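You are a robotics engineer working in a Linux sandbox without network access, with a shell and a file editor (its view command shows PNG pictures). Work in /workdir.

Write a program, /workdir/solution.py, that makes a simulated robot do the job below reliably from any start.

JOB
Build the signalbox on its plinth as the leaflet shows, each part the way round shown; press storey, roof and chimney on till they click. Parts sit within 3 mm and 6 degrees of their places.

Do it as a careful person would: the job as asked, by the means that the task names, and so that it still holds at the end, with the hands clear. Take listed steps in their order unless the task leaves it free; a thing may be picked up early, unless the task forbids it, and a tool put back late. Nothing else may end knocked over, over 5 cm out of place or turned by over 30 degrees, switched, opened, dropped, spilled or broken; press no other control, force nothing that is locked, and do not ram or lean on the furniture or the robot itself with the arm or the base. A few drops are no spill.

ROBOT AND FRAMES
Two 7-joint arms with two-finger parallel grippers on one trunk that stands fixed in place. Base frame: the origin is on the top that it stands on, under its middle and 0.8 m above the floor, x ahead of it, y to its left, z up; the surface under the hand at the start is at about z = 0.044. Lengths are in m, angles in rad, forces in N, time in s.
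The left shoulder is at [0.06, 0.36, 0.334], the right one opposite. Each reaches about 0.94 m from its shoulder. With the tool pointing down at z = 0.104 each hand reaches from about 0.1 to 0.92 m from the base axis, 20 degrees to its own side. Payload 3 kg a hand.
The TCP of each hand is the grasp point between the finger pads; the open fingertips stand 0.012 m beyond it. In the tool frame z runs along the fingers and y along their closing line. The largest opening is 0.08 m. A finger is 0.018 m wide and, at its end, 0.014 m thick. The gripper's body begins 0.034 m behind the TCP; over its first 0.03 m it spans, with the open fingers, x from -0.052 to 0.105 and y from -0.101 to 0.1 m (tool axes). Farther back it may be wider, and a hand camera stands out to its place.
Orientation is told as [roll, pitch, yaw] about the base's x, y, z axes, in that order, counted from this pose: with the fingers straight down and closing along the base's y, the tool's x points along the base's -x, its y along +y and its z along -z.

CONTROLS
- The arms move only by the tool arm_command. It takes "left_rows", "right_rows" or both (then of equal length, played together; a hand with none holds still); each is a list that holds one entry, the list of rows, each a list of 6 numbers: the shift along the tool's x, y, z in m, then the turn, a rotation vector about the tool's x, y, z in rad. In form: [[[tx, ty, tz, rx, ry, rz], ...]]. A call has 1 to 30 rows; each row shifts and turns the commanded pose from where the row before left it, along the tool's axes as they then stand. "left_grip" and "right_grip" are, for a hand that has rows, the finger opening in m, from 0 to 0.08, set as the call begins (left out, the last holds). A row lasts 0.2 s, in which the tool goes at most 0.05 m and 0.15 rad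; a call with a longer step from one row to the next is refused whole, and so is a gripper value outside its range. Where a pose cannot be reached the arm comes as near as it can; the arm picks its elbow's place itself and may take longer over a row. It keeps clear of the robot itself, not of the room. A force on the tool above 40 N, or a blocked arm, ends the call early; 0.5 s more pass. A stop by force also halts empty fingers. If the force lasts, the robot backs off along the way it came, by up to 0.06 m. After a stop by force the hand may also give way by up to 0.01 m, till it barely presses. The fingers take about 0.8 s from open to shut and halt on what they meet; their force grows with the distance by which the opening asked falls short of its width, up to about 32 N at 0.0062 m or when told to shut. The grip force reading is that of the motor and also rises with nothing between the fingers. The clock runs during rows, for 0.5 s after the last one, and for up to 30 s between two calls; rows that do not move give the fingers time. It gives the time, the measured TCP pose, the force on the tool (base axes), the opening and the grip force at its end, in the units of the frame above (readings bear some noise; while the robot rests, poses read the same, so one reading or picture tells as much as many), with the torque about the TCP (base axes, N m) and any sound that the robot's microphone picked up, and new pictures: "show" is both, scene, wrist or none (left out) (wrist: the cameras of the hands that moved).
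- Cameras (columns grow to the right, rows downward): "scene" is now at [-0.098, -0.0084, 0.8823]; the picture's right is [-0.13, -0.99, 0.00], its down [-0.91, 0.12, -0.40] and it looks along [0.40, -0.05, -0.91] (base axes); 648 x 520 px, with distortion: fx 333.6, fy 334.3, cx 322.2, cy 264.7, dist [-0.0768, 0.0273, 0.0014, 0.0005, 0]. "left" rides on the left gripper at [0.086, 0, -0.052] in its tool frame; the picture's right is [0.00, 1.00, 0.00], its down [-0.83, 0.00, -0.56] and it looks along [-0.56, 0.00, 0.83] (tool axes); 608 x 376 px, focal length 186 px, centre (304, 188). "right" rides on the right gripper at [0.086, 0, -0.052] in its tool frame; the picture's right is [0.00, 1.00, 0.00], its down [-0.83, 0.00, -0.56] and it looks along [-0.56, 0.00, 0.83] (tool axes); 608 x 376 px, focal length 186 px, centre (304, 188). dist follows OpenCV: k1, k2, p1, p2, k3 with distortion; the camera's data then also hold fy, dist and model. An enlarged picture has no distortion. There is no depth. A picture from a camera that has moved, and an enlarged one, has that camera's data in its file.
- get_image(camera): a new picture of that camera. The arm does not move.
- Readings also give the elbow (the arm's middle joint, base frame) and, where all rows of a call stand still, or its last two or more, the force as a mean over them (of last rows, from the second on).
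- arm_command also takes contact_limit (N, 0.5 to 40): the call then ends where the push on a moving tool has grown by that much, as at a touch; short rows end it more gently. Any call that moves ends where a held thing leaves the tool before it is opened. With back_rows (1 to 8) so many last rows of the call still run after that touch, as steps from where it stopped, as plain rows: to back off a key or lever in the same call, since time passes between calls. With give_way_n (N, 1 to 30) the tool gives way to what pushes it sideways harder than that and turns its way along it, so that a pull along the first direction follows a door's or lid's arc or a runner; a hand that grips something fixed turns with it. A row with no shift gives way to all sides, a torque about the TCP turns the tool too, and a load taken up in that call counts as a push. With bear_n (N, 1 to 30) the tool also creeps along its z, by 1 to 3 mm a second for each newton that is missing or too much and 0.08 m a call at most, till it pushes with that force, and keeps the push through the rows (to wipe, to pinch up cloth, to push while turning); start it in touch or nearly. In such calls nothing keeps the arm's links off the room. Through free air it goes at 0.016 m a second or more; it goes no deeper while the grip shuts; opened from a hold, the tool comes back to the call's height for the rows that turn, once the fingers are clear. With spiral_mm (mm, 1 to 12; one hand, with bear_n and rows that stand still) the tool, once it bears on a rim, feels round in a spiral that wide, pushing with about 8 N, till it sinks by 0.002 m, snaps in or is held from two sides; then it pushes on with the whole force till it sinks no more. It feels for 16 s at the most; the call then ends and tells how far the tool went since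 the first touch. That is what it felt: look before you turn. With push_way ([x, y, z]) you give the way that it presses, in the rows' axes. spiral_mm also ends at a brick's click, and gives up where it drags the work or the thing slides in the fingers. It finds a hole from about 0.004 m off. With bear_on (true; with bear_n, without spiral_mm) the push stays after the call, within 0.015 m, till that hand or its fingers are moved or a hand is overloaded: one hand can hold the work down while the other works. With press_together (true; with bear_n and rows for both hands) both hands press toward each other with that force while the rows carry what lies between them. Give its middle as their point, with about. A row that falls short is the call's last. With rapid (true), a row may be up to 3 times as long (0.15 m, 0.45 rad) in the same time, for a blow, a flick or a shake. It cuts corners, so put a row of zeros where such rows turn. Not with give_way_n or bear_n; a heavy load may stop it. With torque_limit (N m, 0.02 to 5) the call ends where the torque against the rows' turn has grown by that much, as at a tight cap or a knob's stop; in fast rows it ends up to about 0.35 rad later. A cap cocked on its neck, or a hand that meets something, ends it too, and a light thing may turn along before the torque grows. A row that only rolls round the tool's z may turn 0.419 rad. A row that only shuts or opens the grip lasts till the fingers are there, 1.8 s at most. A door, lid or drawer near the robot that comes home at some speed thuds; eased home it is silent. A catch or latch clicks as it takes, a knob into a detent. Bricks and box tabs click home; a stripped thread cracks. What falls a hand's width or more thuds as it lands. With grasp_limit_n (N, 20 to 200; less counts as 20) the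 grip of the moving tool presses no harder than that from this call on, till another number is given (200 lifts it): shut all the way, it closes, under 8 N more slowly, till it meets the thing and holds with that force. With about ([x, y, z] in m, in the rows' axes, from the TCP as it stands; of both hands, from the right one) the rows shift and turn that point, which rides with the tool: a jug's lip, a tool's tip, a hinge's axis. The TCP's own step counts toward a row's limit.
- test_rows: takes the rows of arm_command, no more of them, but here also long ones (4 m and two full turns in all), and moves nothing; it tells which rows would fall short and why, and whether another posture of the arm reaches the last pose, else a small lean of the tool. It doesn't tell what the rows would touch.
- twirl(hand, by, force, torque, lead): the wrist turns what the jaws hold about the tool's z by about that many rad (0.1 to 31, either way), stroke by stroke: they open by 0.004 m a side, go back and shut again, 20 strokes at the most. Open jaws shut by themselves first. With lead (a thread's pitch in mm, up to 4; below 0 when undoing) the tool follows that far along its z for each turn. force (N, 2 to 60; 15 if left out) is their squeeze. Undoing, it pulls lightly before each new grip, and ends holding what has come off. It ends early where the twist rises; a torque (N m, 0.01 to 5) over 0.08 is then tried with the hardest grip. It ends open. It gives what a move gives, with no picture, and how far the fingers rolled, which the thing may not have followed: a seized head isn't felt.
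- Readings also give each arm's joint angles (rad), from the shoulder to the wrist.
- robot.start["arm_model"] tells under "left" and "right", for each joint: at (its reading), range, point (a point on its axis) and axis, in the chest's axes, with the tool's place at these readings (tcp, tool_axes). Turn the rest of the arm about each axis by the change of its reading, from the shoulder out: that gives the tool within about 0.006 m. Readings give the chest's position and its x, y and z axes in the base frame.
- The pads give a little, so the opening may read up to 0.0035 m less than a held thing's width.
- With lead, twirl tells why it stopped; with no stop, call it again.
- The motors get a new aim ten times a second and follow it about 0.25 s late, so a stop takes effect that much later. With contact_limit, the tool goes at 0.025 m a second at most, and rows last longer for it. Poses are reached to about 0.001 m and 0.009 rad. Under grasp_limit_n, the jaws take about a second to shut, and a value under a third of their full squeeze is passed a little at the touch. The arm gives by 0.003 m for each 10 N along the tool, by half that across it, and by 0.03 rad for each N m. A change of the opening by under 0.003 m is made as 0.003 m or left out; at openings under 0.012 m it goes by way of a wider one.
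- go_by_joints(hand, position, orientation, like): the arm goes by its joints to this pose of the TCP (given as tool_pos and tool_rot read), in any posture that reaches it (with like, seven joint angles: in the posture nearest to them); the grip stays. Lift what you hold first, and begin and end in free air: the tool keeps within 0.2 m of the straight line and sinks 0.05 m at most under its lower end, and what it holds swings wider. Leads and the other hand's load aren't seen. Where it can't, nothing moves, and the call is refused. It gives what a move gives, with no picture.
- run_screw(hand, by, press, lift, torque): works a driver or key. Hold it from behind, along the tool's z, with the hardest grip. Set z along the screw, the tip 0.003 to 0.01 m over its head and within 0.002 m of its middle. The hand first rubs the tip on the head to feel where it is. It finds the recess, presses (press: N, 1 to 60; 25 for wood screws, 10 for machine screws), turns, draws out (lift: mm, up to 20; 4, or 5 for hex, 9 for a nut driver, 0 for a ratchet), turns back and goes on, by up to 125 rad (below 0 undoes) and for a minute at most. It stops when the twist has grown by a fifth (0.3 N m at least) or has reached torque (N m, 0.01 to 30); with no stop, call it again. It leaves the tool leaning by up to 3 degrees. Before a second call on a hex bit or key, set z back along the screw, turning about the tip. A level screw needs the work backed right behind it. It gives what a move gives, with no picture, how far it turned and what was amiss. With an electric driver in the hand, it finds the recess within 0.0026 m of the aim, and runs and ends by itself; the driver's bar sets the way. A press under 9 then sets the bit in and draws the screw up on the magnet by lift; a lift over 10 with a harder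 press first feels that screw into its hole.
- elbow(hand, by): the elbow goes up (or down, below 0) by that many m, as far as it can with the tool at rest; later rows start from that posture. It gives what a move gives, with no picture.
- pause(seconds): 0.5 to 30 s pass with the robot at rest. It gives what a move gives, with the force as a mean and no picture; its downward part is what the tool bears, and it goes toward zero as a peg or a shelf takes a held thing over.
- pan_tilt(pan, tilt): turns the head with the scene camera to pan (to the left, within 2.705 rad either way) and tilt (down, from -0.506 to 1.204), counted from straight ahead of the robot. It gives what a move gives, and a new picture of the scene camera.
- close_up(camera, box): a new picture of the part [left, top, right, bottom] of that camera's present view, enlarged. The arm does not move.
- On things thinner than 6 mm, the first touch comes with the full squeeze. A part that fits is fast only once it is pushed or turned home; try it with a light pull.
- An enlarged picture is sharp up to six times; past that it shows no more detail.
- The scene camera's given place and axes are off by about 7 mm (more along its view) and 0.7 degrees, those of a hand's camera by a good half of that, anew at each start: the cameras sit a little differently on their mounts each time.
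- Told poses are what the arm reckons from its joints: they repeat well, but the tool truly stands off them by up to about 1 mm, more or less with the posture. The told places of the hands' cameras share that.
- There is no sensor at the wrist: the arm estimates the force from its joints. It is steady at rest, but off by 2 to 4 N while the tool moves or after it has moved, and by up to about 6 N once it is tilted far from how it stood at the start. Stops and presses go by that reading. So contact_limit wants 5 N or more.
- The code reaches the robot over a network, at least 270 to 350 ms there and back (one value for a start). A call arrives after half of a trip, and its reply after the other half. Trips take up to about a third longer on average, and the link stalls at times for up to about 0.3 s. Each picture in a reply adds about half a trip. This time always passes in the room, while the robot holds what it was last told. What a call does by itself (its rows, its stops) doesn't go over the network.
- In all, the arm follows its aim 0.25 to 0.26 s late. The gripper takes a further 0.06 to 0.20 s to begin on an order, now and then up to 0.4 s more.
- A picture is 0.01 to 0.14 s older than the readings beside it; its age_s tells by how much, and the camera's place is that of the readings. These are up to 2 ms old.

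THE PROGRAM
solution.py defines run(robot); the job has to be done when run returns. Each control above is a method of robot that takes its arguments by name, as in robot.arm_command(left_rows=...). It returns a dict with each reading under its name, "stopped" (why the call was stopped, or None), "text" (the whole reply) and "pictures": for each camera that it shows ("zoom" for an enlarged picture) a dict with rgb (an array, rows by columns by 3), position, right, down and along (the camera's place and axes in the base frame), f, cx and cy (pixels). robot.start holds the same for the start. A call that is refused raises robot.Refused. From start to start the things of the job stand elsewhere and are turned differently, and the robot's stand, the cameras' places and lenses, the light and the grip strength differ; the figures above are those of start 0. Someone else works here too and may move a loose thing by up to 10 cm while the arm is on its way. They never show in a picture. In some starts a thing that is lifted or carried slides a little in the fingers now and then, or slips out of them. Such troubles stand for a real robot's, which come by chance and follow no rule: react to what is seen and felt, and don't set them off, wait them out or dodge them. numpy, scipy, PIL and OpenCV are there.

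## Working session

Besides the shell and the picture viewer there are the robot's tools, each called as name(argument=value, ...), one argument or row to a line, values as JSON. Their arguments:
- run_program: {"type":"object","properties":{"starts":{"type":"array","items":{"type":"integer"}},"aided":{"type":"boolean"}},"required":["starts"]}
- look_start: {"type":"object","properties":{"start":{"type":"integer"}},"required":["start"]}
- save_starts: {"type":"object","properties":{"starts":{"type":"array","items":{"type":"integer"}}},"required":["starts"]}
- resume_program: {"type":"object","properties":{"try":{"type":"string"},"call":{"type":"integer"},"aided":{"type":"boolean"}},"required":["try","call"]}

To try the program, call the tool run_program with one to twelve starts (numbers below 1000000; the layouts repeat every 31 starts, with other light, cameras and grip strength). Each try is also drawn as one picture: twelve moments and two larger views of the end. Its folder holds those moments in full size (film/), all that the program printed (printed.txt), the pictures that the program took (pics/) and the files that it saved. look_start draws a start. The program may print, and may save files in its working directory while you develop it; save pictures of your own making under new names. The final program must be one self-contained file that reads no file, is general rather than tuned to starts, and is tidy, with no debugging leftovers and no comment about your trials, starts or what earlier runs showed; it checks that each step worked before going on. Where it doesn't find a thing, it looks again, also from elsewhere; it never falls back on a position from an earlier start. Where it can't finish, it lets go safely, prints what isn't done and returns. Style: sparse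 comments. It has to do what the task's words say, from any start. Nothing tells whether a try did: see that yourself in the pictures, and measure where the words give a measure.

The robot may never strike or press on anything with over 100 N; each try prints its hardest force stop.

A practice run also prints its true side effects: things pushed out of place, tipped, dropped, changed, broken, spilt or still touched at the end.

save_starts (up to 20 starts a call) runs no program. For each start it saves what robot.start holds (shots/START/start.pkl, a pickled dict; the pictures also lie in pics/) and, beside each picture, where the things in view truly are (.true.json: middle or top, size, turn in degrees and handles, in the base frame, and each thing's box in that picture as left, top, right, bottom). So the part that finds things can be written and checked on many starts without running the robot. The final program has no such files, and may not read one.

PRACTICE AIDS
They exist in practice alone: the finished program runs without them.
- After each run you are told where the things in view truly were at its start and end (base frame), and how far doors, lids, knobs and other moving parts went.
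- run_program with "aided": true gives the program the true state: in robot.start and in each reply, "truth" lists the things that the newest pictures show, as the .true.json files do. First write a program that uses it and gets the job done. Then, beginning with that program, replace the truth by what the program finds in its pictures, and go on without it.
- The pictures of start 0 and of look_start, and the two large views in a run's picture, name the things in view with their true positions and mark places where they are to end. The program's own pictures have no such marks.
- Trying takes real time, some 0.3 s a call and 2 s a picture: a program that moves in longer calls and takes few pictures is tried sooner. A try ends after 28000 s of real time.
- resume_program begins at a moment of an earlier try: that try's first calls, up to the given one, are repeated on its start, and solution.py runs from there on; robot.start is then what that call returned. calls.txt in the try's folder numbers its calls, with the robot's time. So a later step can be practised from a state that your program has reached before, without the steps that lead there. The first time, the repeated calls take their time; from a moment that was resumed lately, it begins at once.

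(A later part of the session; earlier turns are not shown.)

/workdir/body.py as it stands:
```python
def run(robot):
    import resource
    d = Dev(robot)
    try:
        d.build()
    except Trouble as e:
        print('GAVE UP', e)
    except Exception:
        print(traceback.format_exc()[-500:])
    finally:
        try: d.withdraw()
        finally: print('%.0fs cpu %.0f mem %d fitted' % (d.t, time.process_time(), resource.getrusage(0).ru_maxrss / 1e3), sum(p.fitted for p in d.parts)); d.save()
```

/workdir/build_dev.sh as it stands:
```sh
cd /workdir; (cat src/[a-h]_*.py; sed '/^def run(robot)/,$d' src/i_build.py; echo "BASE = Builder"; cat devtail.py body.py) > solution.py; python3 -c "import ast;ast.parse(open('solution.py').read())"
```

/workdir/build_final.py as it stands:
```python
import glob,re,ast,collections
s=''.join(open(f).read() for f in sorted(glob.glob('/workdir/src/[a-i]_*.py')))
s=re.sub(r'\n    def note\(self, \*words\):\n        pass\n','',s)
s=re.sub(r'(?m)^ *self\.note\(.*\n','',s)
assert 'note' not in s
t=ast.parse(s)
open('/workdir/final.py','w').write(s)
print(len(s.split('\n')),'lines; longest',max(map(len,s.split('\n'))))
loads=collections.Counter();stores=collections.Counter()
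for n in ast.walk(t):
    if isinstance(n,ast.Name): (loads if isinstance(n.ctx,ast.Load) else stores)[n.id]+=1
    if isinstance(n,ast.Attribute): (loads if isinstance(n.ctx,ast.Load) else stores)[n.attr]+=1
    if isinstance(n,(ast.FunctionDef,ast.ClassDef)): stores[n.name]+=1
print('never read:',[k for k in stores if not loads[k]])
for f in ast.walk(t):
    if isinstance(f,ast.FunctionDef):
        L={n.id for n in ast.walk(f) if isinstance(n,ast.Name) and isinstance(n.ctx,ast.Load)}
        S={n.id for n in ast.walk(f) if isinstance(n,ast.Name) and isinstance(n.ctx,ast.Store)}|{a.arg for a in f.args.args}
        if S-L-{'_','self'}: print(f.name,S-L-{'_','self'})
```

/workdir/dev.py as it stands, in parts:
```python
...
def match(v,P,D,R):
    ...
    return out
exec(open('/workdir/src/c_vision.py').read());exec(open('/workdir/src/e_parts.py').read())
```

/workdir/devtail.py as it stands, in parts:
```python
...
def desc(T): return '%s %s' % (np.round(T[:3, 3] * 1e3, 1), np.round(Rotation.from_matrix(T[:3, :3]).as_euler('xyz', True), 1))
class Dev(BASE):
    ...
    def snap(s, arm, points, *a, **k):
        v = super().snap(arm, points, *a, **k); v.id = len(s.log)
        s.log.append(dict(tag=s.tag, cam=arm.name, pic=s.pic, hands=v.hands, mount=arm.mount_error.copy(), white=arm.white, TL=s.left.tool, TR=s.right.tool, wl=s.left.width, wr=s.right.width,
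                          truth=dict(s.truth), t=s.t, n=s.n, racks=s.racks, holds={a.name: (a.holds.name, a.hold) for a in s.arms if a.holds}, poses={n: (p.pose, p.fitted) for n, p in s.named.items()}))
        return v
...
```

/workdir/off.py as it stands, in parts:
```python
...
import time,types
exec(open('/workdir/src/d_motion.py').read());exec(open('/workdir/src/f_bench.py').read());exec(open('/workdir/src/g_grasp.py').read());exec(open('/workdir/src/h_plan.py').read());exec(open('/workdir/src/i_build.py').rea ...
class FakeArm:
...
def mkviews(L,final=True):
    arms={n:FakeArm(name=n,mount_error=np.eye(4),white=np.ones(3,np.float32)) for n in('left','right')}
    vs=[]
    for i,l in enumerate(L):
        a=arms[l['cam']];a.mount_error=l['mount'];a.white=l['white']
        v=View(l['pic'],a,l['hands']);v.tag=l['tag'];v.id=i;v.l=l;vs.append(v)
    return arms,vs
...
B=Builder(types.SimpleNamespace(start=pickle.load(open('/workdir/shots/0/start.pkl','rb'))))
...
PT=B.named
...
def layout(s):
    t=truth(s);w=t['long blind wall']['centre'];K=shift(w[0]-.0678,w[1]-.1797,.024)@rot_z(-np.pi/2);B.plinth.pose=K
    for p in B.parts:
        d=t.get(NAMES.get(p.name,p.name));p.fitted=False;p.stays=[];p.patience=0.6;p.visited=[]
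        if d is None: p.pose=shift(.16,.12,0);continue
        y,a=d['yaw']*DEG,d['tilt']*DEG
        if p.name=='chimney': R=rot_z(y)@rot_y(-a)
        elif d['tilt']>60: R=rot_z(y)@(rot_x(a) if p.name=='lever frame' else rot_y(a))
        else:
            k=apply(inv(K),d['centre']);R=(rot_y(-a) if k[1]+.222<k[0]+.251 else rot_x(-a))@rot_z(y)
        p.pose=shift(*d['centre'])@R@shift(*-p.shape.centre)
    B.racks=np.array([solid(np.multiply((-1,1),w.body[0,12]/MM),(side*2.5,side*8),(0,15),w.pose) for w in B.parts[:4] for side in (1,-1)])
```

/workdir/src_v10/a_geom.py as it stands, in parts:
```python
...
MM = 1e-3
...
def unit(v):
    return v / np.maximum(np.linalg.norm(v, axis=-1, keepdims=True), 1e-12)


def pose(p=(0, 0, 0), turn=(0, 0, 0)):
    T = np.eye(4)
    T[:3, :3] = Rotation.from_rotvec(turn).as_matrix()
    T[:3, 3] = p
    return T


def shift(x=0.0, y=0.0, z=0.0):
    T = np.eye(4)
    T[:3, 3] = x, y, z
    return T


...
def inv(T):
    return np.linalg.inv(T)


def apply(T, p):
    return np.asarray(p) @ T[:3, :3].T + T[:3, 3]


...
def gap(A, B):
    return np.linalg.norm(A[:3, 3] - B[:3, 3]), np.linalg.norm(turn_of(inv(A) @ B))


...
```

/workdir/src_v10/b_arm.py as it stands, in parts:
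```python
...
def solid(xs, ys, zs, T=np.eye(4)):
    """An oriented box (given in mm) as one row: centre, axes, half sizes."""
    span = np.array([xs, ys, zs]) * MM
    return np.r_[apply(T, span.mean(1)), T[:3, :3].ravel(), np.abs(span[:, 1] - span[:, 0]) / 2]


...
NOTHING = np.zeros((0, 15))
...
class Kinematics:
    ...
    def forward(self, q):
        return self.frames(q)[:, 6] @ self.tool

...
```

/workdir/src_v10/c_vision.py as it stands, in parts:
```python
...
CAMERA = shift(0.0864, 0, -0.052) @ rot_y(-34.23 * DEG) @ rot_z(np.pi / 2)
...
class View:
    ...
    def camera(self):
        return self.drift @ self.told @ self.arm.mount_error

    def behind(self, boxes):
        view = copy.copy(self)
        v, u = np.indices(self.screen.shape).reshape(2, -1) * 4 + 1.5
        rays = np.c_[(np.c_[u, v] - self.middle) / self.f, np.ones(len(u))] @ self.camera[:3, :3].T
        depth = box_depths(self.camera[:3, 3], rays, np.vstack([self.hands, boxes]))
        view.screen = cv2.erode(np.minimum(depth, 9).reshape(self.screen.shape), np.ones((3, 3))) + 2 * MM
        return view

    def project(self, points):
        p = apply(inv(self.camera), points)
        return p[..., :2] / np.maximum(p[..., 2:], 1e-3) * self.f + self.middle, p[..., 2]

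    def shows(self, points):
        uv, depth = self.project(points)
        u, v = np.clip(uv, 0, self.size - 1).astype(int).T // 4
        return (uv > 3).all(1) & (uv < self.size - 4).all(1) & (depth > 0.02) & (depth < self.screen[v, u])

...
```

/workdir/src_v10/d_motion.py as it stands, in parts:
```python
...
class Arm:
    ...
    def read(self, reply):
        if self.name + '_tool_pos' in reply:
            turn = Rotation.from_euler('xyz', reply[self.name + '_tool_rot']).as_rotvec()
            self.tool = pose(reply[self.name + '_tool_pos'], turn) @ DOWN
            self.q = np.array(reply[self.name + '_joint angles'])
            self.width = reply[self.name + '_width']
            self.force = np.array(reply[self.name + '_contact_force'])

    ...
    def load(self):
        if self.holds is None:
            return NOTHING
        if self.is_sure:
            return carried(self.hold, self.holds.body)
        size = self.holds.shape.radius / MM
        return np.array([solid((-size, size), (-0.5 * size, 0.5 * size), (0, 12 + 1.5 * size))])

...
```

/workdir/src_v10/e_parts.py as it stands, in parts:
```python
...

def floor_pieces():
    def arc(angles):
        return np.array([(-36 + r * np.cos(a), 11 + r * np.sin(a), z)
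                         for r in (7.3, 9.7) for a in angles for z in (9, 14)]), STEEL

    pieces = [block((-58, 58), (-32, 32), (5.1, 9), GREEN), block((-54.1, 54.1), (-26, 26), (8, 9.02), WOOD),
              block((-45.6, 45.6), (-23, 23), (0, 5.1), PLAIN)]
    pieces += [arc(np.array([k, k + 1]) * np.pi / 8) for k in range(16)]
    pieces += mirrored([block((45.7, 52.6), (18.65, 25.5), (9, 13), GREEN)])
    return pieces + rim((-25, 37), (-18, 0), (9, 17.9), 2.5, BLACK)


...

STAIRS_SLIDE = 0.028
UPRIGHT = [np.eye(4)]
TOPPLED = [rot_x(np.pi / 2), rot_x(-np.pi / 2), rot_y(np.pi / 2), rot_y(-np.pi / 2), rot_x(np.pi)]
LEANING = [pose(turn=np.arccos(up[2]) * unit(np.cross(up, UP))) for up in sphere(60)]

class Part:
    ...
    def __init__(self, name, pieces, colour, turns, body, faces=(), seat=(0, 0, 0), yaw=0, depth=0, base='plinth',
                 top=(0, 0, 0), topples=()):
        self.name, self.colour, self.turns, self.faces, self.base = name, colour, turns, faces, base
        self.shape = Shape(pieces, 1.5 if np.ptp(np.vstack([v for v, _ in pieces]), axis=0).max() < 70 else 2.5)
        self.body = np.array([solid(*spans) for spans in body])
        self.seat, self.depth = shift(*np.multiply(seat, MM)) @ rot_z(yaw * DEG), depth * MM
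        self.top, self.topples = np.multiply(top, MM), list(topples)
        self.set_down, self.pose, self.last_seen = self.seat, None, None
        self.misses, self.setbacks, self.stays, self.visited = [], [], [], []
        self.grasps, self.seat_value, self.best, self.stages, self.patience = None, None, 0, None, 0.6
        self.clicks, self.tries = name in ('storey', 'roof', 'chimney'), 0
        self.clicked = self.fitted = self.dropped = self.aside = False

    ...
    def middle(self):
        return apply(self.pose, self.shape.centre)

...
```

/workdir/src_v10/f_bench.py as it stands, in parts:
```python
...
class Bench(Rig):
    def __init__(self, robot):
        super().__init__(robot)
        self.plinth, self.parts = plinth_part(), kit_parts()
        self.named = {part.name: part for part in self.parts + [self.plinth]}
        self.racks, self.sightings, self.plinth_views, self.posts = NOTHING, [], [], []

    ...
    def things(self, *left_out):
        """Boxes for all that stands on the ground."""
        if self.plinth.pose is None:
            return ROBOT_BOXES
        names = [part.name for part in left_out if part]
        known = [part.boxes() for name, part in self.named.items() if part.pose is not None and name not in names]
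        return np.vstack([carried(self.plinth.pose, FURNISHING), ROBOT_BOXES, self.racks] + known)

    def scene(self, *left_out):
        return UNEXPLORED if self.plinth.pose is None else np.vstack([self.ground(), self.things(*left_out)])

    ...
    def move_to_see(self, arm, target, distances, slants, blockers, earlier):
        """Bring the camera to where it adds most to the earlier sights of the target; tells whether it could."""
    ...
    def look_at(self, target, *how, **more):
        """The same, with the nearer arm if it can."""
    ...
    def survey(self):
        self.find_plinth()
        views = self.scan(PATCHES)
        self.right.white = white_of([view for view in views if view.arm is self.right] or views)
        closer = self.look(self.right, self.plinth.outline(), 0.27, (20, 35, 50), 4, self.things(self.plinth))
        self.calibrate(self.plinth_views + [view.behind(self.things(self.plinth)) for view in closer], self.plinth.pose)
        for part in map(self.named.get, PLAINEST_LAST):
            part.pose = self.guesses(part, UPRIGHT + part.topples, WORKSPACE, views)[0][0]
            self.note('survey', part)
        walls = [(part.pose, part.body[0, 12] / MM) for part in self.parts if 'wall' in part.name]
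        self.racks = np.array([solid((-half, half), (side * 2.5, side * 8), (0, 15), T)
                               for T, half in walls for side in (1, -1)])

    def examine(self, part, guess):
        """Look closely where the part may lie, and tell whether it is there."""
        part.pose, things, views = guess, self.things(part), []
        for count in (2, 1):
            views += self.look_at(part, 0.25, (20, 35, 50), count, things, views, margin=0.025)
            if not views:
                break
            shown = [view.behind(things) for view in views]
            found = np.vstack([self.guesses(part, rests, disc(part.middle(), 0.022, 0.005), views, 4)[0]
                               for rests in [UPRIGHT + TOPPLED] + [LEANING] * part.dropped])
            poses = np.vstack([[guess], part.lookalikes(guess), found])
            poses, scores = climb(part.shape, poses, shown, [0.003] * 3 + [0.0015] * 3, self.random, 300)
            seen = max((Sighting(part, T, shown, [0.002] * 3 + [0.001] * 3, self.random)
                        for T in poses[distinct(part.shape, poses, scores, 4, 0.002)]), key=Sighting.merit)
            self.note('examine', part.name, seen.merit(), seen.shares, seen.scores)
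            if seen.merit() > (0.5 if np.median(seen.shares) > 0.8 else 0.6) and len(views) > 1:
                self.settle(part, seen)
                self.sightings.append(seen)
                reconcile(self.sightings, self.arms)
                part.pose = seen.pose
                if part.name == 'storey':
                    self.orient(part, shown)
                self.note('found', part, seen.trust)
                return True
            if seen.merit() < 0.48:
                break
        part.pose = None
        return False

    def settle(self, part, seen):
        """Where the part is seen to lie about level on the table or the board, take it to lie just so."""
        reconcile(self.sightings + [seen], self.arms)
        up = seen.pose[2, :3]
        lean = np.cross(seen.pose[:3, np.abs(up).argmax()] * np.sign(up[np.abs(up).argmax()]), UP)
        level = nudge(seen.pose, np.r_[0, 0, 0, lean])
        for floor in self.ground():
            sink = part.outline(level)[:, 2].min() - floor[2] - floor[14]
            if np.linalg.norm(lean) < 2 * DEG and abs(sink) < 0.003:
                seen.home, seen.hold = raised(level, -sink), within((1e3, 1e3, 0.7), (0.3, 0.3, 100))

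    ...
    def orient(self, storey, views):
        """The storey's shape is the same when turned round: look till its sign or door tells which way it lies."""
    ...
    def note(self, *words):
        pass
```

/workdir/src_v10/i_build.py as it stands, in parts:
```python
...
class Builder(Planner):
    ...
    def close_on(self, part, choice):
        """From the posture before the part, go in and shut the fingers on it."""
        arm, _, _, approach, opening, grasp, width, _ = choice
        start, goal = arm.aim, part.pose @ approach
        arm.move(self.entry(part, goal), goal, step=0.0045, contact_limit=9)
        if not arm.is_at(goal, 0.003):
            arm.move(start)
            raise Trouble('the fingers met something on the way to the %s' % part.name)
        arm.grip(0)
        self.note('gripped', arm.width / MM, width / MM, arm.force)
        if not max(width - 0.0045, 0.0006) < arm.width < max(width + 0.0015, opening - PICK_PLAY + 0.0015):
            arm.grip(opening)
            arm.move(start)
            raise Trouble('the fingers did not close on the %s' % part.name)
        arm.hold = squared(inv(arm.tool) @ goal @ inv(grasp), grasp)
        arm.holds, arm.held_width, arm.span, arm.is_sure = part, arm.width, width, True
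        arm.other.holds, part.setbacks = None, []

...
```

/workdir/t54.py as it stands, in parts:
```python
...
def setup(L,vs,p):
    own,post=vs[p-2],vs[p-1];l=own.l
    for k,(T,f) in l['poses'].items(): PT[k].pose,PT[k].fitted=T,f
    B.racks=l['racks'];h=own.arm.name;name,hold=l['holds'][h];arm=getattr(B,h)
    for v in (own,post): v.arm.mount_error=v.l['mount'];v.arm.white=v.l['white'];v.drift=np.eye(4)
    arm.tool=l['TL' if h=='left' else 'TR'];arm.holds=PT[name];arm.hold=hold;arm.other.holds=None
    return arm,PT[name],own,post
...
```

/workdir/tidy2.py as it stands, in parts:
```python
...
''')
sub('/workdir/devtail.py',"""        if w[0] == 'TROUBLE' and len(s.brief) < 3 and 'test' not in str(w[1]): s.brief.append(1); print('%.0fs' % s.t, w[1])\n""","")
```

```bash
cd /workdir && grep -n "racks" src/*.py devtail.py && python3 - <<'E'
import re
def sub(f,a,b):
    s=open(f).read();assert s.count(a)==1,(f,a,s.count(a));open(f,'w').write(s.replace(a,b))
sub('src/e_parts.py','''def floor_pieces():''','''def face_contrasts(wall, views):
    """For each view of a wall's face, how its redness differs between the middle and the flanks."""
    flank = (17, 19, 25, 27) if wall.body[0, 12] > 0.03 else (15, 17, 19)
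    contrasts = []
    for view in views:
        facing = unit(apply(inv(wall.pose), view.camera[:3, 3]) - wall.shape.centre)[1]
        redness = []
        for xs in ((1, 3.5, 6), flank):
            spots = [(x * side, 2 * np.sign(facing), z) for x in xs for side in (1, -1) for z in range(23, 40, 2)]
            spots = apply(wall.pose, np.multiply(spots, MM))
            shown = view.shows(spots)
            if abs(facing) > 0.2 and shown.mean() > 0.4:
                u, v = np.round(view.project(spots[shown])[0]).astype(int).T
                red, green, _ = np.log(view.rgb[v, u] + 8.0).T
                redness.append(np.median(red - green))
        contrasts += np.abs(np.diff(redness)).tolist()
    return contrasts


def floor_pieces():''')
sub('src/e_parts.py','''STAIRS_SLIDE = 0.028
''','''STAIRS_SLIDE = 0.028
SAME_SIZE = {'window wall': 'long blind wall', 'long blind wall': 'window wall',
             'door wall': 'short blind wall', 'short blind wall': 'door wall'}
''')
sub('src/e_parts.py','self.clicked = self.fitted = self.dropped = self.aside = False','self.clicked = self.fitted = self.taken = self.dropped = self.aside = False')
sub('src/i_build.py','arm.other.holds, part.setbacks = None, []','arm.other.holds, part.setbacks, part.taken = None, [], True')
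f='src/f_bench.py'
sub(f,'self.posts = NOTHING, [], [], []','self.posts = {}, [], [], []')
sub(f,'ROBOT_BOXES, self.racks] + known)','ROBOT_BOXES, *self.racks.values(), *known])')
sub(f,'''        walls = [(part.pose, part.body[0, 12] / MM) for part in self.parts if 'wall' in part.name]
        self.racks = np.array([solid((-half, half), (side * 2.5, side * 8), (0, 15), T)
                               for T, half in walls for side in (1, -1)])
''','''        self.mark_racks()

    def mark_racks(self):
        """Each wall stands in a rack till it is taken."""
        for wall in map(self.named.get, SAME_SIZE):
            if wall.pose is not None and wall.pose[2, 2] > 0.98 and not wall.taken:
                half = wall.body[0, 12] / MM
                self.racks[wall.name] = [solid((-half, half), ys, (0, 15), wall.pose) for ys in ((2.5, 8), (-8, -2.5))]
''')
sub(f,'''                    self.orient(part, shown)
                self.note('found', part, seen.trust)
                return True
''','''                    self.orient(part, shown)
                if part.name in SAME_SIZE and self.is_mistaken(part, shown):
                    return self.exchange(part, self.named[SAME_SIZE[part.name]])
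                self.mark_racks()
                self.note('found', part, seen.trust)
                return True
''')
sub(f,'''    def settle(self, part, seen):''','''    def is_mistaken(self, wall, views):
        """Whether its face shows this to be the other wall of the same size."""
        things = self.things(wall)
        for _ in range(3):
            if not face_contrasts(wall, views):
                more = self.look_at(wall, 0.25, (40, 55), 1, things, views, margin=0.02)
                views = views + [view.behind(things) for view in more]
        contrasts = face_contrasts(wall, views)
        self.note('contrasts', wall.name, np.array(contrasts))
        return bool(contrasts) and (np.median(contrasts) < 0.3) != ('blind' in wall.name)

    def exchange(self, wall, other):
        """The other wall is where this one was thought to be; tells whether this one is in the other's place."""
        here, there, wall.pose = wall.pose, other.pose, None
        if there is not None and gap(here, there)[0] < 0.02:
            return False
        other.pose, other.fitted = here, False
        return there is not None and self.examine(wall, there)

    def settle(self, part, seen):''')
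sub('devtail.py','racks=s.racks,','racks=dict(s.racks),')
sub('off.py',"B.racks=np.array([solid(np.multiply((-1,1),w.body[0,12]/MM),(side*2.5,side*8),(0,15),w.pose) for w in B.parts[:4] for side in (1,-1)])","B.racks={};B.mark_racks()")
sub('t54.py',"B.racks=l['racks']","B.racks=asdict(l['racks'])")
open('off.py','a').write("def asdict(r): return r if isinstance(r,dict) else {'all':r}\n")
E
grep -n "def solid" -A8 src/a_geom.py
cat > t56.py <<'E'
from off import *
import re,sys,collections
np.set_printoptions(suppress=True,linewidth=200,precision=2,floatmode='fixed')
res=collections.defaultdict(list)
for run in sorted(os.path.basename(r) for r in glob.glob('runs/0*') if os.path.exists(r+'/log.pkl')):
    if run<'020': continue
    L=load(run)
    try: arms,vs=mkviews(L)
    except Exception as e: continue
    for l in open(f'runs/{run}/notes.txt'):
        m=re.match(r'\[(\d+) \d+s p(\d+)\] found (.*? wall)',l)
        if not m: continue
        name=m.group(3);p=int(m.group(2))
        if p>=len(L) or 'racks' not in L[p]: continue
        for k,(T,f) in L[p]['poses'].items(): PT[k].pose,PT[k].fitted=T,f
        B.racks=asdict(L[p]['racks']);part=PT[name]
        if part.pose is None: continue
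        for v in vs[p-2:p]: v.arm.mount_error=L[p]['mount'] if L[p]['cam']==v.arm.name else v.l['mount']
        c=face_contrasts(part,[v.behind(B.things(part)) for v in vs[p-2:p]])
        if not c: print('none',run,name,p,desc(part.pose));continue
        res[name].append(np.median(c))
        if (np.median(c)<0.3)!=('blind' in name) or 0.15<np.median(c)<0.45: print('!',run,name,p,np.array(c),desc(part.pose))
for k,v in res.items(): print(k,len(v),np.percentile(v,[0,2,50,98,100]))
E
time python3 t56.py
```

```text
src/d_motion.py:223:        tracks = standing_at((ways[:, None] * lengths[:, None]).reshape(-1, 3)) @ tool
src/d_motion.py:224:        room = separation(carried(tracks, self.outline()), self.surroundings(scene), 0.012).reshape(len(ways), -1)
src/d_motion.py:228:        there, arrives = self.kin.follow(tracks, q, 8)
src/f_bench.py:82:        self.racks, self.sightings, self.plinth_views, self.posts = NOTHING, [], [], []
src/f_bench.py:93:        return np.vstack([carried(self.plinth.pose, FURNISHING), ROBOT_BOXES, self.racks] + known)
src/f_bench.py:236:        self.racks = np.array([solid((-half, half), (side * 2.5, side * 8), (0, 15), T)
devtail.py:38:                          truth=dict(s.truth), t=s.t, n=s.n, racks=s.racks, holds={a.name: (a.holds.name, a.hold) for a in s.arms if a.holds}, poses={n: (p.pose, p.fitted) for n, p in s.named.items()}))
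none 023_start108 long blind wall 23 [496.00 258.10  13.10] [ -0.09  -0.09 -89.93]
! 028_start159 short blind wall 60 [0.02 0.52] [309.60  85.80  36.20] [-101.96  -89.81   72.16]
! 028_start159 short blind wall 97 [0.60 0.03] [322.70 144.50  40.30] [-21.02  89.44 100.36]
! 028_start163 short blind wall 51 [0.16] [341.50  54.80  71.90] [-169.32   -4.88   57.84]
none 029_start211 long blind wall 23 [497.70 260.50  13.80] [-0.06  0.07 90.25]
none 030_start228 long blind wall 23 [498.50 259.10  13.70] [  0.29  -0.05 -90.04]
none 033_start263 long blind wall 23 [497.60 258.70  13.90] [ 0.08  0.07 90.09]
none 035_start316 long blind wall 23 [496.70 309.20  13.80] [ 0.02 -0.08 89.98]
! 040_start358 short blind wall 38 [0.94 0.94] [310.40 309.10  14.10] [ 0.90  0.02 89.88]
! 040_start358 door wall 58 [0.01 0.02] [356.60 309.60  13.80] [  0.08   0.12 -89.98]
long blind wall 116 [0.00 0.00 0.03 0.08 0.09]
short blind wall 86 [0.00 0.00 0.04 0.28 0.94]
window wall 71 [0.59 0.63 0.73 0.84 0.90]
door wall 79 [0.02 0.91 1.07 1.18 1.19]
real	0m13.324s
user	0m12.261s
sys	0m1.360s
```

```bash
cd /workdir && python3 - <<'E'
import re
def sub(f,a,b):
    s=open(f).read();assert s.count(a)==1,(f,a,s.count(a));open(f,'w').write(s.replace(a,b))
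f='src/f_bench.py'
s=open(f).read()
a=s.index('    def is_mistaken(');b=s.index('    def settle(')
s=s[:a]+'''    def is_mistaken(self, wall, views):
        """Whether its face shows this to be the other wall of the same size."""
        faces = apply(wall.pose, np.array([(x, y, 32) for x in (-20, 0, 20) for y in (-1, 1)]) * MM)
        for _ in range(3):
            if not face_contrasts(wall, views):
                more = self.look_at(faces, 0.25, (35, 50), 1, self.things(), views, margin=0.03)
                views = views + [view.behind(self.things(wall)) for view in more]
        contrasts, other = face_contrasts(wall, views), self.named[SAME_SIZE[wall.name]]
        self.note('contrasts', wall.name, np.array(contrasts), len(views))
        if not contrasts or (np.mean(contrasts) < 1) == ('blind' in wall.name):
            return False
        if not (wall.taken or other.taken):
            other.pose = wall.pose
        return True

'''+s[b:]
open(f,'w').write(s)
sub(f,"                    return self.exchange(part, self.named[SAME_SIZE[part.name]])\n","                    break\n")
f='src/e_parts.py'
sub(f,'''    """For each view of a wall's face, how its redness differs between the middle and the flanks."""
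    flank = (17, 19, 25, 27) if wall.body[0, 12] > 0.03 else (15, 17, 19)
''','''    """For each view of a wall's face, how its middle differs from its flanks: over 1 with a door or windows."""
    flank, limit = ((17, 19, 25, 27), 0.35) if wall.body[0, 12] > 0.03 else ((15, 17, 19), 0.55)
''')
sub(f,"contrasts += np.abs(np.diff(redness)).tolist()","contrasts += list(np.abs(np.diff(redness)) / limit)")
E
grep -n "def reach" -A28 src/d_motion.py
cat > t57.py <<'E'
from off import *
np.set_printoptions(suppress=True,linewidth=200,precision=2,floatmode='fixed')
for s in range(0,31):
    layout(s);row=[]
    for wall in B.parts[:4]:
        faces = apply(wall.pose, np.array([(x, y, 32) for x in (-20, 0, 20) for y in (-1, 1)]) * MM)
        got=[]
        B.go=lambda arm,q: got.append(arm.kin.forward(q)[0]@CAMERA)
        arm=B.left if faces[:,1].mean()>-0.04 else B.right
        ok=B.move_to_see(arm,faces,0.25,(35,50),B.things(),[shift(*wall.middle())@shift(z=.25)])
        row.append(unit(apply(inv(wall.pose),got[0][:3,3])-wall.shape.centre)[1] if ok else np.nan)
    print(s,np.array(row),end=' | ')
print(B.move_to_see(arm,faces-(0,0,0.3),0.25,(35,50),B.scene(),[]))
E
time python3 t57.py; sed -i 's/0\.3)!=/1)!=/; s/0.15<np.median(c)<0.45/0.5<np.median(c)<1.5/' t56.py; python3 t56.py
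```

```text
122:    def reach(self, goals, scene, alone=False):
123-        """The best posture for each tool pose, and its ease."""
124-        best, ease = np.zeros((len(goals), 7)), np.full(len(goals), -1.0)
125-        which, q = self.kin.postures(np.asarray(goals)) if len(goals) else ([], [])
126-        if len(q):
127-            value = self.ease(q, scene, alone)
128-            order = np.argsort(value * self.nearness(q) ** (not alone))
129-            best[which[order]], ease[which[order]] = q[order], value[order]
130-        return best, ease
131-
132:    def reach_around(self, goal, ends, scene):
133-        """Postures at the ends, from which straight moves pass through the goal; None if there are none."""
134-        q = self.kin.postures(goal[None], 90)[1]
135-        if not len(q):
136-            return None
137-        value, found = self.ease(q, scene, True), []
138-        for end in ends:
139-            there, arrives = self.kin.follow(np.repeat(end[None], len(q), axis=0), q, 8)
140-            value = np.minimum(value, np.where(arrives, self.ease(there, scene, True) + 0.05, -1))
141-            found.append(there)
142-        best = np.argmax(np.minimum(value, 0.6) * self.nearness(q))
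143-        return [there[best] for there in found] if value[best] > 0 else None
144-
145-    def mileage(self, path):
146-        steps = np.vstack([np.linspace(a, b, 6) for a, b in zip(path, path[1:])])
147-        return np.linalg.norm(np.diff(self.kin.forward(steps)[:, :3, 3], axis=0), axis=1).sum() + 0.015 * len(path)
148-
149-    def route(self, start, goal, scene, berth=(0.015, 0.015, 0.025, 0)):
150-        """Joint waypoints to goal: straight, else by places near the ends or passed before, else by a search."""
151-        ends = np.array([start, goal])
152-        tight = self.margins(ends, scene) - 0.001
153-
154-        def free(a, b):
155-            steps = np.linspace(a, b, 2 + int(np.abs(b - a).max() / 0.025))
156-            away = np.linalg.norm(steps[:, None] - ends, axis=2)[..., None]
157-            need = np.minimum((tight + np.where(tight > 0, 0.01, 0.1) * away).min(1), berth)
158-            return all((self.margins(steps[k::4], scene) > need[k::4]).all() for k in (3, 1, 0, 2) if k < len(steps))
159-
160-        if free(start, goal):
0 [-0.66  0.66  0.66  0.66] | 1 [-0.66  0.66  0.66  0.66] | 2 [-0.66  0.66  0.66  0.66] | 3 [-0.66  0.66  0.66  0.66] | 4 [-0.66  0.66  0.66  0.66] | 5 [-0.66  0.66  0.66  0.66] | 6 [-0.66  0.66  0.66  0.76] | 7 [-0.66  0.66  0.66  0.66] | 8 [-0.66  0.66  0.66  0.66] | 9 [-0.66  0.66  0.66  0.66] | 10 [-0.66  0.66  0.66  0.66] | 11 [-0.66  0.66  0.66  0.66] | 12 [-0.66  0.66  0.66  0.66] | 13 [-0.66  0.66  0.66  0.66] | 14 [-0.66  0.66  0.66  0.66] | 15 [-0.66  0.66  0.66  0.66] | 16 [-0.66  0.66  0.66  0.66] | 17 [-0.66  0.66  0.66  0.66] | 18 [-0.66  0.66  0.66  0.66] | 19 [-0.66  0.66  0.66  0.66] | 20 [-0.66  0.66  0.66  0.76] | 21 [-0.66  0.66  0.66  0.66] | 22 [-0.66  0.66  0.66  0.66] | 23 [-0.66  0.66  0.66  0.76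] | 24 [-0.66  0.66  0.66  0.66] | 25 [-0.66  0.66  0.66  0.66] | 26 [-0.66  0.66  0.66  0.66] | 27 [-0.66  0.66  0.66  0.66] | 28 [-0.66  0.66  0.66  0.66] | 29 [-0.66  0.66  0.66  0.66] | 30 [-0.66  0.66  0.66  0.66] | False
none 023_start108 long blind wall 23 [496.00 258.10  13.10] [ -0.09  -0.09 -89.93]
! 028_start159 short blind wall 97 [1.10 0.05] [322.70 144.50  40.30] [-21.02  89.44 100.36]
none 029_start211 long blind wall 23 [497.70 260.50  13.80] [-0.06  0.07 90.25]
none 030_start228 long blind wall 23 [498.50 259.10  13.70] [  0.29  -0.05 -90.04]
none 033_start263 long blind wall 23 [497.60 258.70  13.90] [ 0.08  0.07 90.09]
none 035_start316 long blind wall 23 [496.70 309.20  13.80] [ 0.02 -0.08 89.98]
! 040_start358 short blind wall 38 [1.71 1.71] [310.40 309.10  14.10] [ 0.90  0.02 89.88]
! 040_start358 door wall 58 [0.02 0.04] [356.60 309.60  13.80] [  0.08   0.12 -89.98]
long blind wall 116 [0.00 0.01 0.09 0.24 0.27]
short blind wall 86 [0.00 0.00 0.06 0.51 1.71]
window wall 71 [1.69 1.79 2.08 2.40 2.57]
door wall 79 [0.03 1.65 1.94 2.14 2.15]
real	0m5.863s
user	0m6.838s
sys	0m0.265s
```

```bash
cd /workdir && sh build_dev.sh && python3 -c "import ast;ast.parse(open('solution.py').read())" && python3 build_final.py && wc final.py
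```

```text
2601 lines; longest 120
never read: ['_']
push {'row'}
  2600  16161 133005 final.py
```

run_program(
  starts=[358,389,382,371,373,378],
)

```text
start 358: the program ran to its end; ended at 1239 s after 637 calls; force stops 0; side effects: none; picture: runs/041_start358/film.png
truly, at the start (base frame, m): long blind wall middle [0.447, 0.31, 0.044], turned -90.0 degrees; short blind wall middle [0.357, 0.31, 0.044], turned -90.0 degrees; door wall middle [0.312, 0.31, 0.044], turned -90.0 degrees; window wall middle [0.402, 0.31, 0.044], turned -90.0 degrees; plank floor middle [0.248, 0.36, 0.023], turned 79.0 degrees; lever frame middle [0.253, -0.116, 0.034], turned 128.0 degrees; black model heater middle [0.207, -0.26, 0.036], turned -90.0 degrees; green staircase middle [0.122, -0.011, 0.032], turned -163.0 degrees; glazed storey middle [0.26, 0.169, 0.042], turned -5.0 degrees; slate roof middle [0.115, -0.162, 0.021], turned 81.0 degrees; brick chimney middle [0.262, -0.386, 0.022], turned 54.0 degrees; model goods shed middle [0.705, -0.101, 0.085], turned -90.0 degrees; digger stick middle [0.578, -0.362, 0.229], turned to -0.0 degrees (shut 0.0, open 28.0); model yard hut middle [0.641, -0.036, 0.075], turned -90.0 degrees; pipe with the small wire loop middle [0.563, -0.055, 0.071], turned -90.0 degrees; tied bundle of pipes middle [0.527, -0.067, 0.072], turned -90.0 degrees
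truly, at the end (base frame, m): long blind wall middle [0.406, 0.13, 0.054], turned -90.0 degrees; short blind wall middle [0.38, 0.078, 0.054], turned -180.0 degrees; door wall middle [0.38, 0.182, 0.054], turned -180.0 degrees; window wall middle [0.354, 0.13, 0.054], turned -90.0 degrees; plank floor middle [0.38, 0.13, 0.088], turned -90.0 degrees; lever frame middle [0.371, 0.124, 0.108], turned 90.0 degrees; green staircase middle [0.375, 0.057, 0.056], turned -90.0 degrees; glazed storey middle [0.38, 0.13, 0.116], turned -90.0 degrees; slate roof middle [0.38, 0.13, 0.157], turned -90.0 degrees; brick chimney middle [0.38, 0.16, 0.185], turned 0.0 degrees
truly, parts that move: digger stick turns from 0 (shut) to 28 (open) degrees: -0 at the start, -0 to -0 on the way, -0 at the end; yellow wagon fourth wheelset turns from 0 (shut) to 360 (open) degrees: -0 at the start, -0 to -0 on the way, -0 at the end; bucket link turns from 0 (shut) to 80 (open) degrees: 0 at the start, 0 to 0 on the way, 0 at the end; servo push rod turns from 0 (shut) to 80 (open) degrees: 0 at the start, 0 to 0 on the way, 0 at the end; bucket rocker turns from 0 (shut) to 80 (open) degrees: -0 at the start, -0 to -0 on the way, -0 at the end; digger coupler turns from 0 (shut) to 22 (open) degrees: -0 at the start, -0 to -0 on the way, -0 at the end; yellow wagon third wheelset turns from 0 (shut) to 360 (open) degrees: -0 at the start, -0 to -0 on the way, -0 at the end; yellow wagon coupling loop turns from 0 (shut) to 50 (open) degrees: -0 at the start, -0 to -0 on the way, -0 at the end
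1239s cpu 146 mem 921 fitted 11

start 389: the program ran to its end; ended at 1737 s after 905 calls; force stops 0; side effects: none; picture: runs/041_start389/film.png
truly, at the start (base frame, m): long blind wall middle [0.447, 0.31, 0.044], turned -90.0 degrees; short blind wall middle [0.357, 0.31, 0.044], turned -90.0 degrees; door wall middle [0.312, 0.31, 0.044], turned -90.0 degrees; window wall middle [0.402, 0.31, 0.044], turned -90.0 degrees; plank floor middle [0.248, 0.36, 0.023], turned 79.0 degrees; lever frame middle [0.253, -0.116, 0.034], turned 128.0 degrees; black model heater middle [0.207, -0.26, 0.036], turned -90.0 degrees; green staircase middle [0.122, -0.011, 0.032], turned -163.0 degrees; glazed storey middle [0.26, 0.169, 0.042], turned -5.0 degrees; slate roof middle [0.115, -0.162, 0.021], turned 81.0 degrees; brick chimney middle [0.262, -0.386, 0.022], turned 54.0 degrees; tied bundle of pipes middle [0.527, -0.067, 0.072], turned -90.0 degrees; pipe with the small wire loop middle [0.563, -0.055, 0.071], turned -90.0 degrees; model yard hut middle [0.641, -0.036, 0.075], turned -90.0 degrees; yellow wagon middle [0.544, -0.072, 0.04], turned -90.0 degrees; yellow wagon fourth wheelset middle [0.544, 0.041, 0.024], turned to -0.0 degrees (shut 0.0, open 360.0)
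truly, at the end (base frame, m): long blind wall middle [0.406, 0.129, 0.054], turned -90.0 degrees; short blind wall middle [0.38, 0.078, 0.054], turned 180.0 degrees; door wall middle [0.38, 0.182, 0.054], turned -180.0 degrees; window wall middle [0.354, 0.13, 0.054], turned -90.0 degrees; plank floor middle [0.38, 0.13, 0.088], turned -90.0 degrees; lever frame middle [0.371, 0.125, 0.108], turned 90.0 degrees; green staircase middle [0.375, 0.056, 0.056], turned -90.0 degrees; glazed storey middle [0.38, 0.13, 0.116], turned -90.0 degrees; slate roof middle [0.38, 0.13, 0.157], turned -90.0 degrees; brick chimney middle [0.381, 0.16, 0.185], turned 0.0 degrees
truly, parts that move: yellow wagon fourth wheelset turns from 0 (shut) to 360 (open) degrees: -0 at the start, -0 to -0 on the way, -0 at the end; digger stick turns from 0 (shut) to 28 (open) degrees: -0 at the start, -0 to -0 on the way, -0 at the end; servo push rod turns from 0 (shut) to 80 (open) degrees: 0 at the start, 0 to 0 on the way, 0 at the end; yellow wagon third wheelset turns from 0 (shut) to 360 (open) degrees: -0 at the start, -0 to -0 on the way, -0 at the end; red wagon fourth wheelset turns from 0 (shut) to 360 (open) degrees: 0 at the start, 0 to 0 on the way, 0 at the end; digger boom turns from 0 (shut) to 24 (open) degrees: -0 at the start, -0 to -0 on the way, -0 at the end; digger power switch slides from 0 (shut) to 8 (open) mm: 0 at the start, 0 to 0 on the way, 0 at the end; digger cab turns from 0 (shut) to 60 (open) degrees: -0 at the start, -0 to -0 on the way, -0 at the end
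Trying again, since the storey slipped out of the fingers.
Trying again, since the stairs slipped out of the fingers.
1737s cpu 202 mem 917 fitted 11

start 382: the program ran to its end; ended at 1252 s after 649 calls; force stops 0; side effects: none; picture: runs/041_start382/film.png
truly, at the start (base frame, m): long blind wall middle [0.447, 0.31, 0.044], turned -90.0 degrees; short blind wall middle [0.357, 0.31, 0.044], turned -90.0 degrees; door wall middle [0.312, 0.31, 0.044], turned -90.0 degrees; window wall middle [0.402, 0.31, 0.044], turned -90.0 degrees; plank floor middle [0.246, 0.365, 0.023], turned -113.0 degrees; lever frame middle [0.249, -0.106, 0.034], turned -47.0 degrees; black model heater middle [0.207, -0.26, 0.036], turned -90.0 degrees; green staircase middle [0.1, 0.058, 0.032], turned -38.0 degrees; glazed storey middle [0.239, 0.163, 0.042], turned 122.0 degrees; slate roof middle [0.219, 0.002, 0.031], turned -90.0 degrees; brick chimney middle [0.258, -0.29, 0.022], turned 89.0 degrees; tied bundle of pipes middle [0.527, -0.066, 0.072], turned -90.0 degrees; pipe with the small wire loop middle [0.563, -0.055, 0.071], turned -90.0 degrees; model yard hut middle [0.641, -0.036, 0.075], turned -90.0 degrees; stone plinth middle [0.379, 0.118, 0.049], turned -90.0 degrees; yellow wagon middle [0.544, -0.072, 0.04], turned -90.0 degrees
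truly, at the end (base frame, m): long blind wall middle [0.406, 0.13, 0.054], turned -90.0 degrees; short blind wall middle [0.38, 0.078, 0.054], turned -180.0 degrees; door wall middle [0.379, 0.182, 0.054], turned -180.0 degrees; window wall middle [0.353, 0.13, 0.054], turned -90.0 degrees; plank floor middle [0.38, 0.131, 0.088], turned -90.0 degrees; lever frame middle [0.371, 0.125, 0.108], turned -90.0 degrees; green staircase middle [0.375, 0.057, 0.056], turned -90.0 degrees; glazed storey middle [0.38, 0.131, 0.116], turned -90.0 degrees; slate roof middle [0.38, 0.131, 0.157], turned -90.0 degrees; brick chimney middle [0.38, 0.161, 0.185], turned 0.0 degrees
truly, parts that move: yellow wagon fourth wheelset turns from 0 (shut) to 360 (open) degrees: -0 at the start, -0 to -0 on the way, -0 at the end; digger stick turns from 0 (shut) to 28 (open) degrees: -0 at the start, -0 to -0 on the way, -0 at the end; bucket link turns from 0 (shut) to 80 (open) degrees: 0 at the start, 0 to 0 on the way, 0 at the end; servo push rod turns from 0 (shut) to 80 (open) degrees: 0 at the start, 0 to 0 on the way, 0 at the end; bucket rocker turns from 0 (shut) to 80 (open) degrees: -0 at the start, -0 to -0 on the way, -0 at the end; digger coupler turns from 0 (shut) to 22 (open) degrees: -0 at the start, -0 to -0 on the way, -0 at the end; yellow wagon third wheelset turns from 0 (shut) to 360 (open) degrees: -0 at the start, -0 to -0 on the way, -0 at the end; lifting hook turns from 0 (shut) to 70 (open) degrees: -0 at the start, -0 to -0 on the way, -0 at the end
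1252s cpu 160 mem 923 fitted 11

start 371: the program ran to its end; ended at 1380 s after 720 calls; force stops 0; side effects: none; picture: runs/041_start371/film.png
truly, at the start (base frame, m): long blind wall middle [0.497, 0.26, 0.044], turned -90.0 degrees; short blind wall middle [0.407, 0.26, 0.044], turned -90.0 degrees; door wall middle [0.362, 0.26, 0.044], turned -90.0 degrees; window wall middle [0.452, 0.26, 0.044], turned -90.0 degrees; lever frame middle [0.171, -0.26, 0.006], turned 89.0 degrees; black model heater middle [0.257, -0.31, 0.036], turned -90.0 degrees; glazed storey middle [0.315, 0.126, 0.042], turned 77.0 degrees; slate roof middle [0.186, 0.218, 0.027], turned 179.0 degrees; brick chimney middle [0.304, -0.336, 0.022], turned 28.0 degrees; stick push rod middle [0.655, -0.417, 0.261], turned to 0.0 degrees (shut 0.0, open 80.0); digger stick middle [0.629, -0.412, 0.229], turned to -0.0 degrees (shut 0.0, open 28.0); stick servo horn middle [0.661, -0.42, 0.237], turned to -0.0 degrees (shut 0.0, open 80.0); servo horn middle [0.626, -0.425, 0.238], turned to -0.0 degrees (shut 0.0, open 80.0); servo push rod middle [0.612, -0.422, 0.214], turned to 0.0 degrees (shut 0.0, open 80.0); bucket rocker middle [0.603, -0.405, 0.184], turned to -0.0 degrees (shut 0.0, open 80.0); bucket link middle [0.595, -0.403, 0.173], turned to 0.0 degrees (shut 0.0, open 80.0)
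truly, at the end (base frame, m): long blind wall middle [0.456, 0.08, 0.054], turned -90.0 degrees; short blind wall middle [0.43, 0.028, 0.054], turned 180.0 degrees; door wall middle [0.43, 0.132, 0.054], turned -180.0 degrees; window wall middle [0.404, 0.08, 0.054], turned -90.0 degrees; plank floor middle [0.43, 0.081, 0.088], turned -90.0 degrees; lever frame middle [0.422, 0.075, 0.108], turned 90.0 degrees; black model heater middle [0.442, 0.116, 0.11], turned -84.0 degrees; green staircase middle [0.425, 0.006, 0.056], turned -90.0 degrees; glazed storey middle [0.43, 0.081, 0.116], turned -90.0 degrees; slate roof middle [0.43, 0.081, 0.157], turned -90.0 degrees; brick chimney middle [0.43, 0.111, 0.185], turned 0.0 degrees
truly, parts that move: stick push rod turns from 0 (shut) to 80 (open) degrees: 0 at the start, 0 to 0 on the way, 0 at the end; digger stick turns from 0 (shut) to 28 (open) degrees: -0 at the start, -0 to -0 on the way, -0 at the end; stick servo horn turns from 0 (shut) to 80 (open) degrees: -0 at the start, -0 to -0 on the way, -0 at the end; servo horn turns from 0 (shut) to 80 (open) degrees: -0 at the start, -0 to -0 on the way, -0 at the end; servo push rod turns from 0 (shut) to 80 (open) degrees: 0 at the start, 0 to 0 on the way, 0 at the end; bucket rocker turns from 0 (shut) to 80 (open) degrees: -0 at the start, -0 to -0 on the way, -0 at the end; bucket link turns from 0 (shut) to 80 (open) degrees: 0 at the start, 0 to 0 on the way, 0 at the end; yellow wagon fourth wheelset turns from 0 (shut) to 360 (open) degrees: -0 at the start, -0 to -0 on the way, -0 at the end
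Trying again, since the chimney is no longer where it was.
1380s cpu 133 mem 776 fitted 11

start 373: the program ran to its end; ended at 1332 s after 640 calls; force stops 0; side effects: none; picture: runs/041_start373/film.png
truly, at the start (base frame, m): long blind wall middle [0.497, 0.21, 0.044], turned -90.0 degrees; short blind wall middle [0.407, 0.21, 0.044], turned -90.0 degrees; door wall middle [0.362, 0.21, 0.044], turned -90.0 degrees; window wall middle [0.452, 0.21, 0.044], turned -90.0 degrees; plank floor middle [0.179, 0.252, 0.018], turned 53.0 degrees; lever frame middle [0.17, -0.296, 0.02], turned -78.0 degrees; black model heater middle [0.257, -0.36, 0.036], turned -90.0 degrees; green staircase middle [0.296, -0.286, 0.046], turned -17.0 degrees; glazed storey middle [0.16, 0.036, 0.028], turned -81.0 degrees; slate roof middle [0.169, -0.118, 0.021], turned -88.0 degrees; brick chimney middle [0.313, -0.474, 0.022], turned 68.0 degrees; leaflet middle [0.44, -0.307, 0.147], turned -90.0 degrees; digger stick middle [0.628, -0.462, 0.229], turned to -0.0 degrees (shut 0.0, open 28.0); servo push rod middle [0.612, -0.472, 0.214], turned to 0.0 degrees (shut 0.0, open 80.0); tied bundle of pipes middle [0.577, -0.167, 0.072], turned -90.0 degrees; pipe with the small wire loop middle [0.613, -0.155, 0.071], turned -90.0 degrees
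truly, at the end (base frame, m): long blind wall middle [0.456, 0.029, 0.054], turned -90.0 degrees; short blind wall middle [0.429, -0.023, 0.054], turned -180.0 degrees; window wall middle [0.403, 0.029, 0.054], turned -90.0 degrees; plank floor middle [0.429, 0.029, 0.088], turned -89.0 degrees; lever frame middle [0.421, 0.023, 0.108], turned 91.0 degrees; black model heater middle [0.44, 0.065, 0.11], turned -70.0 degrees; green staircase middle [0.425, -0.044, 0.056], turned -90.0 degrees; glazed storey middle [0.429, 0.029, 0.116], turned -89.0 degrees; slate roof middle [0.429, 0.029, 0.157], turned -89.0 degrees; brick chimney middle [0.429, 0.059, 0.185], turned 0.0 degrees
truly, parts that move: digger stick turns from 0 (shut) to 28 (open) degrees: -0 at the start, -0 to -0 on the way, -0 at the end; servo push rod turns from 0 (shut) to 80 (open) degrees: 0 at the start, 0 to 0 on the way, 0 at the end; yellow wagon fourth wheelset turns from 0 (shut) to 360 (open) degrees: -0 at the start, -0 to -0 on the way, -0 at the end; red wagon fourth wheelset turns from 0 (shut) to 360 (open) degrees: 0 at the start, 0 to 0 on the way, 0 at the end; yellow wagon third wheelset turns from 0 (shut) to 360 (open) degrees: -0 at the start, -0 to -0 on the way, -0 at the end
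1332s cpu 211 mem 744 fitted 11

start 378: the program ran to its end; ended at 1297 s after 668 calls; force stops 0; side effects: none; picture: runs/041_start378/film.png
truly, at the start (base frame, m): long blind wall middle [0.497, 0.31, 0.044], turned -90.0 degrees; short blind wall middle [0.407, 0.31, 0.044], turned -90.0 degrees; door wall middle [0.362, 0.31, 0.044], turned -90.0 degrees; window wall middle [0.452, 0.31, 0.044], turned -90.0 degrees; plank floor middle [0.279, 0.35, 0.023], turned -23.0 degrees; lever frame middle [0.169, -0.12, 0.02], turned -175.0 degrees; black model heater middle [0.257, -0.26, 0.036], turned -90.0 degrees; green staircase middle [0.222, -0.384, 0.046], turned -168.0 degrees; glazed storey middle [0.176, 0.232, 0.037], turned -163.0 degrees; slate roof middle [0.263, 0.02, 0.031], turned -113.0 degrees; brick chimney middle [0.304, -0.267, 0.022], turned 66.0 degrees; pipe with the small wire loop middle [0.613, -0.055, 0.071], turned -90.0 degrees; tied bundle of pipes middle [0.577, -0.067, 0.072], turned -90.0 degrees; model yard hut middle [0.691, -0.036, 0.075], turned -90.0 degrees; model goods shed middle [0.755, -0.101, 0.085], turned -90.0 degrees; yellow wagon middle [0.594, -0.072, 0.04], turned -90.0 degrees
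truly, at the end (base frame, m): long blind wall middle [0.456, 0.13, 0.054], turned -90.0 degrees; short blind wall middle [0.43, 0.078, 0.054], turned -180.0 degrees; door wall middle [0.43, 0.183, 0.054], turned -180.0 degrees; window wall middle [0.404, 0.13, 0.054], turned -90.0 degrees; plank floor middle [0.429, 0.131, 0.088], turned -90.0 degrees; lever frame middle [0.42, 0.125, 0.108], turned -90.0 degrees; green staircase middle [0.425, 0.057, 0.056], turned -90.0 degrees; glazed storey middle [0.429, 0.131, 0.116], turned -90.0 degrees; slate roof middle [0.429, 0.131, 0.156], turned -90.0 degrees; brick chimney middle [0.429, 0.161, 0.185], turned 180.0 degrees
truly, parts that move: yellow wagon fourth wheelset turns from 0 (shut) to 360 (open) degrees: -0 at the start, -0 to -0 on the way, -0 at the end; bucket link turns from 0 (shut) to 80 (open) degrees: 0 at the start, 0 to 0 on the way, 0 at the end; bucket rocker turns from 0 (shut) to 80 (open) degrees: -0 at the start, -0 to -0 on the way, -0 at the end; servo push rod turns from 0 (shut) to 80 (open) degrees: 0 at the start, 0 to 0 on the way, 0 at the end; digger stick turns from 0 (shut) to 28 (open) degrees: -0 at the start, -0 to -0 on the way, -0 at the end; yellow wagon third wheelset turns from 0 (shut) to 360 (open) degrees: -0 at the start, -0 to -0 on the way, -0 at the end; lifting hook turns from 0 (shut) to 70 (open) degrees: -0 at the start, -0 to -0 on the way, -0 at the end; red wagon fourth wheelset turns from 0 (shut) to 360 (open) degrees: 0 at the start, 0 to 0 on the way, 0 at the end
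Trying again, since the chimney is no longer where it was.
1297s cpu 147 mem 872 fitted 11
```

```bash
cd /workdir && for r in runs/041_*; do echo "== $r snaps $(grep -c "snap" $r/notes.txt) leant $(grep -c leant $r/raw.txt)"; grep -E "contrasts|TROUBLE" $r/notes.txt | cut -d']' -f2- | tr '\n' ';' | cut -c1-600; echo; awk '/===== heater/{f=1} /===== lever/{f=0} f&&/misfit/' $r/notes.txt | cut -c1-100; done
```

```text
== runs/041_start358 snaps 3 leant 0
 contrasts long blind wall [0.16] 2; contrasts short blind wall [0.01] 2; contrasts window wall [1.93] 2; contrasts door wall [1.99 2.01] 2;

[305 589s p81] misfit 0.8 418 [0.54 0.28 0.4 ] [0.79 0.79 0.78 0.34]
== runs/041_start371 snaps 3 leant 0
 contrasts long blind wall [0.08] 2; contrasts short blind wall [0.11] 2; contrasts window wall [1.89 2.27] 2; contrasts door wall [2.06 1.92] 2; TROUBLE the chimney is no longer where it was;

[286 560s p81] misfit 0.92 303 [0.51 0.4  0.25] [0.85 0.85 0.85 0.8 ]
== runs/041_start373 snaps 3 leant 0
 contrasts long blind wall [0.07] 2; contrasts short blind wall [0.06] 2; contrasts window wall [1.93 2.25] 2; contrasts door wall [2.12 1.76] 2;

[302 600s p79] misfit 0.91 410 [0.42 0.29 0.43] [0.87 0.87 0.87 0.41]
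== runs/041_start378 snaps 3 leant 0
 contrasts long blind wall [2.22] 3; contrasts long blind wall [0.08] 2; contrasts short blind wall [0.05] 2; contrasts door wall [1.99 1.81] 2; contrasts window wall [1.94 2.49] 2; contrasts door wall [1.91 2.03] 2; TROUBLE the chimney is no longer where it was;

[314 606s p94] misfit 0.87 428 [0.31 0.27 0.35] [0.87 0.87 0.86 0.71]
== runs/041_start382 snaps 3 leant 0
 contrasts long blind wall [0.09] 2; contrasts short blind wall [0.04] 2; contrasts window wall [2.09] 2; contrasts door wall [1.98 2.04] 2;

[329 633s p79] misfit 0.9 416 [0.25 0.27 0.05] [0.9  0.9  0.9  0.41]
== runs/041_start389 snaps 3 leant 0
 contrasts long blind wall [0.06] 2; contrasts short blind wall [0.05] 2; contrasts window wall [1.81] 2; contrasts door wall [1.97 1.87] 2; TROUBLE the storey slipped out of the fingers; TROUBLE the stairs slipped out of the fingers;

[318 616s p83] misfit 0.87 421 [0.48 0.28 0.13] [0.85 0.85 0.85 0.45]
[444 862s p112] misfit 0.86 358 [0.36 0.29 0.23] [0.83 0.83 0.83 0.6 ]
```

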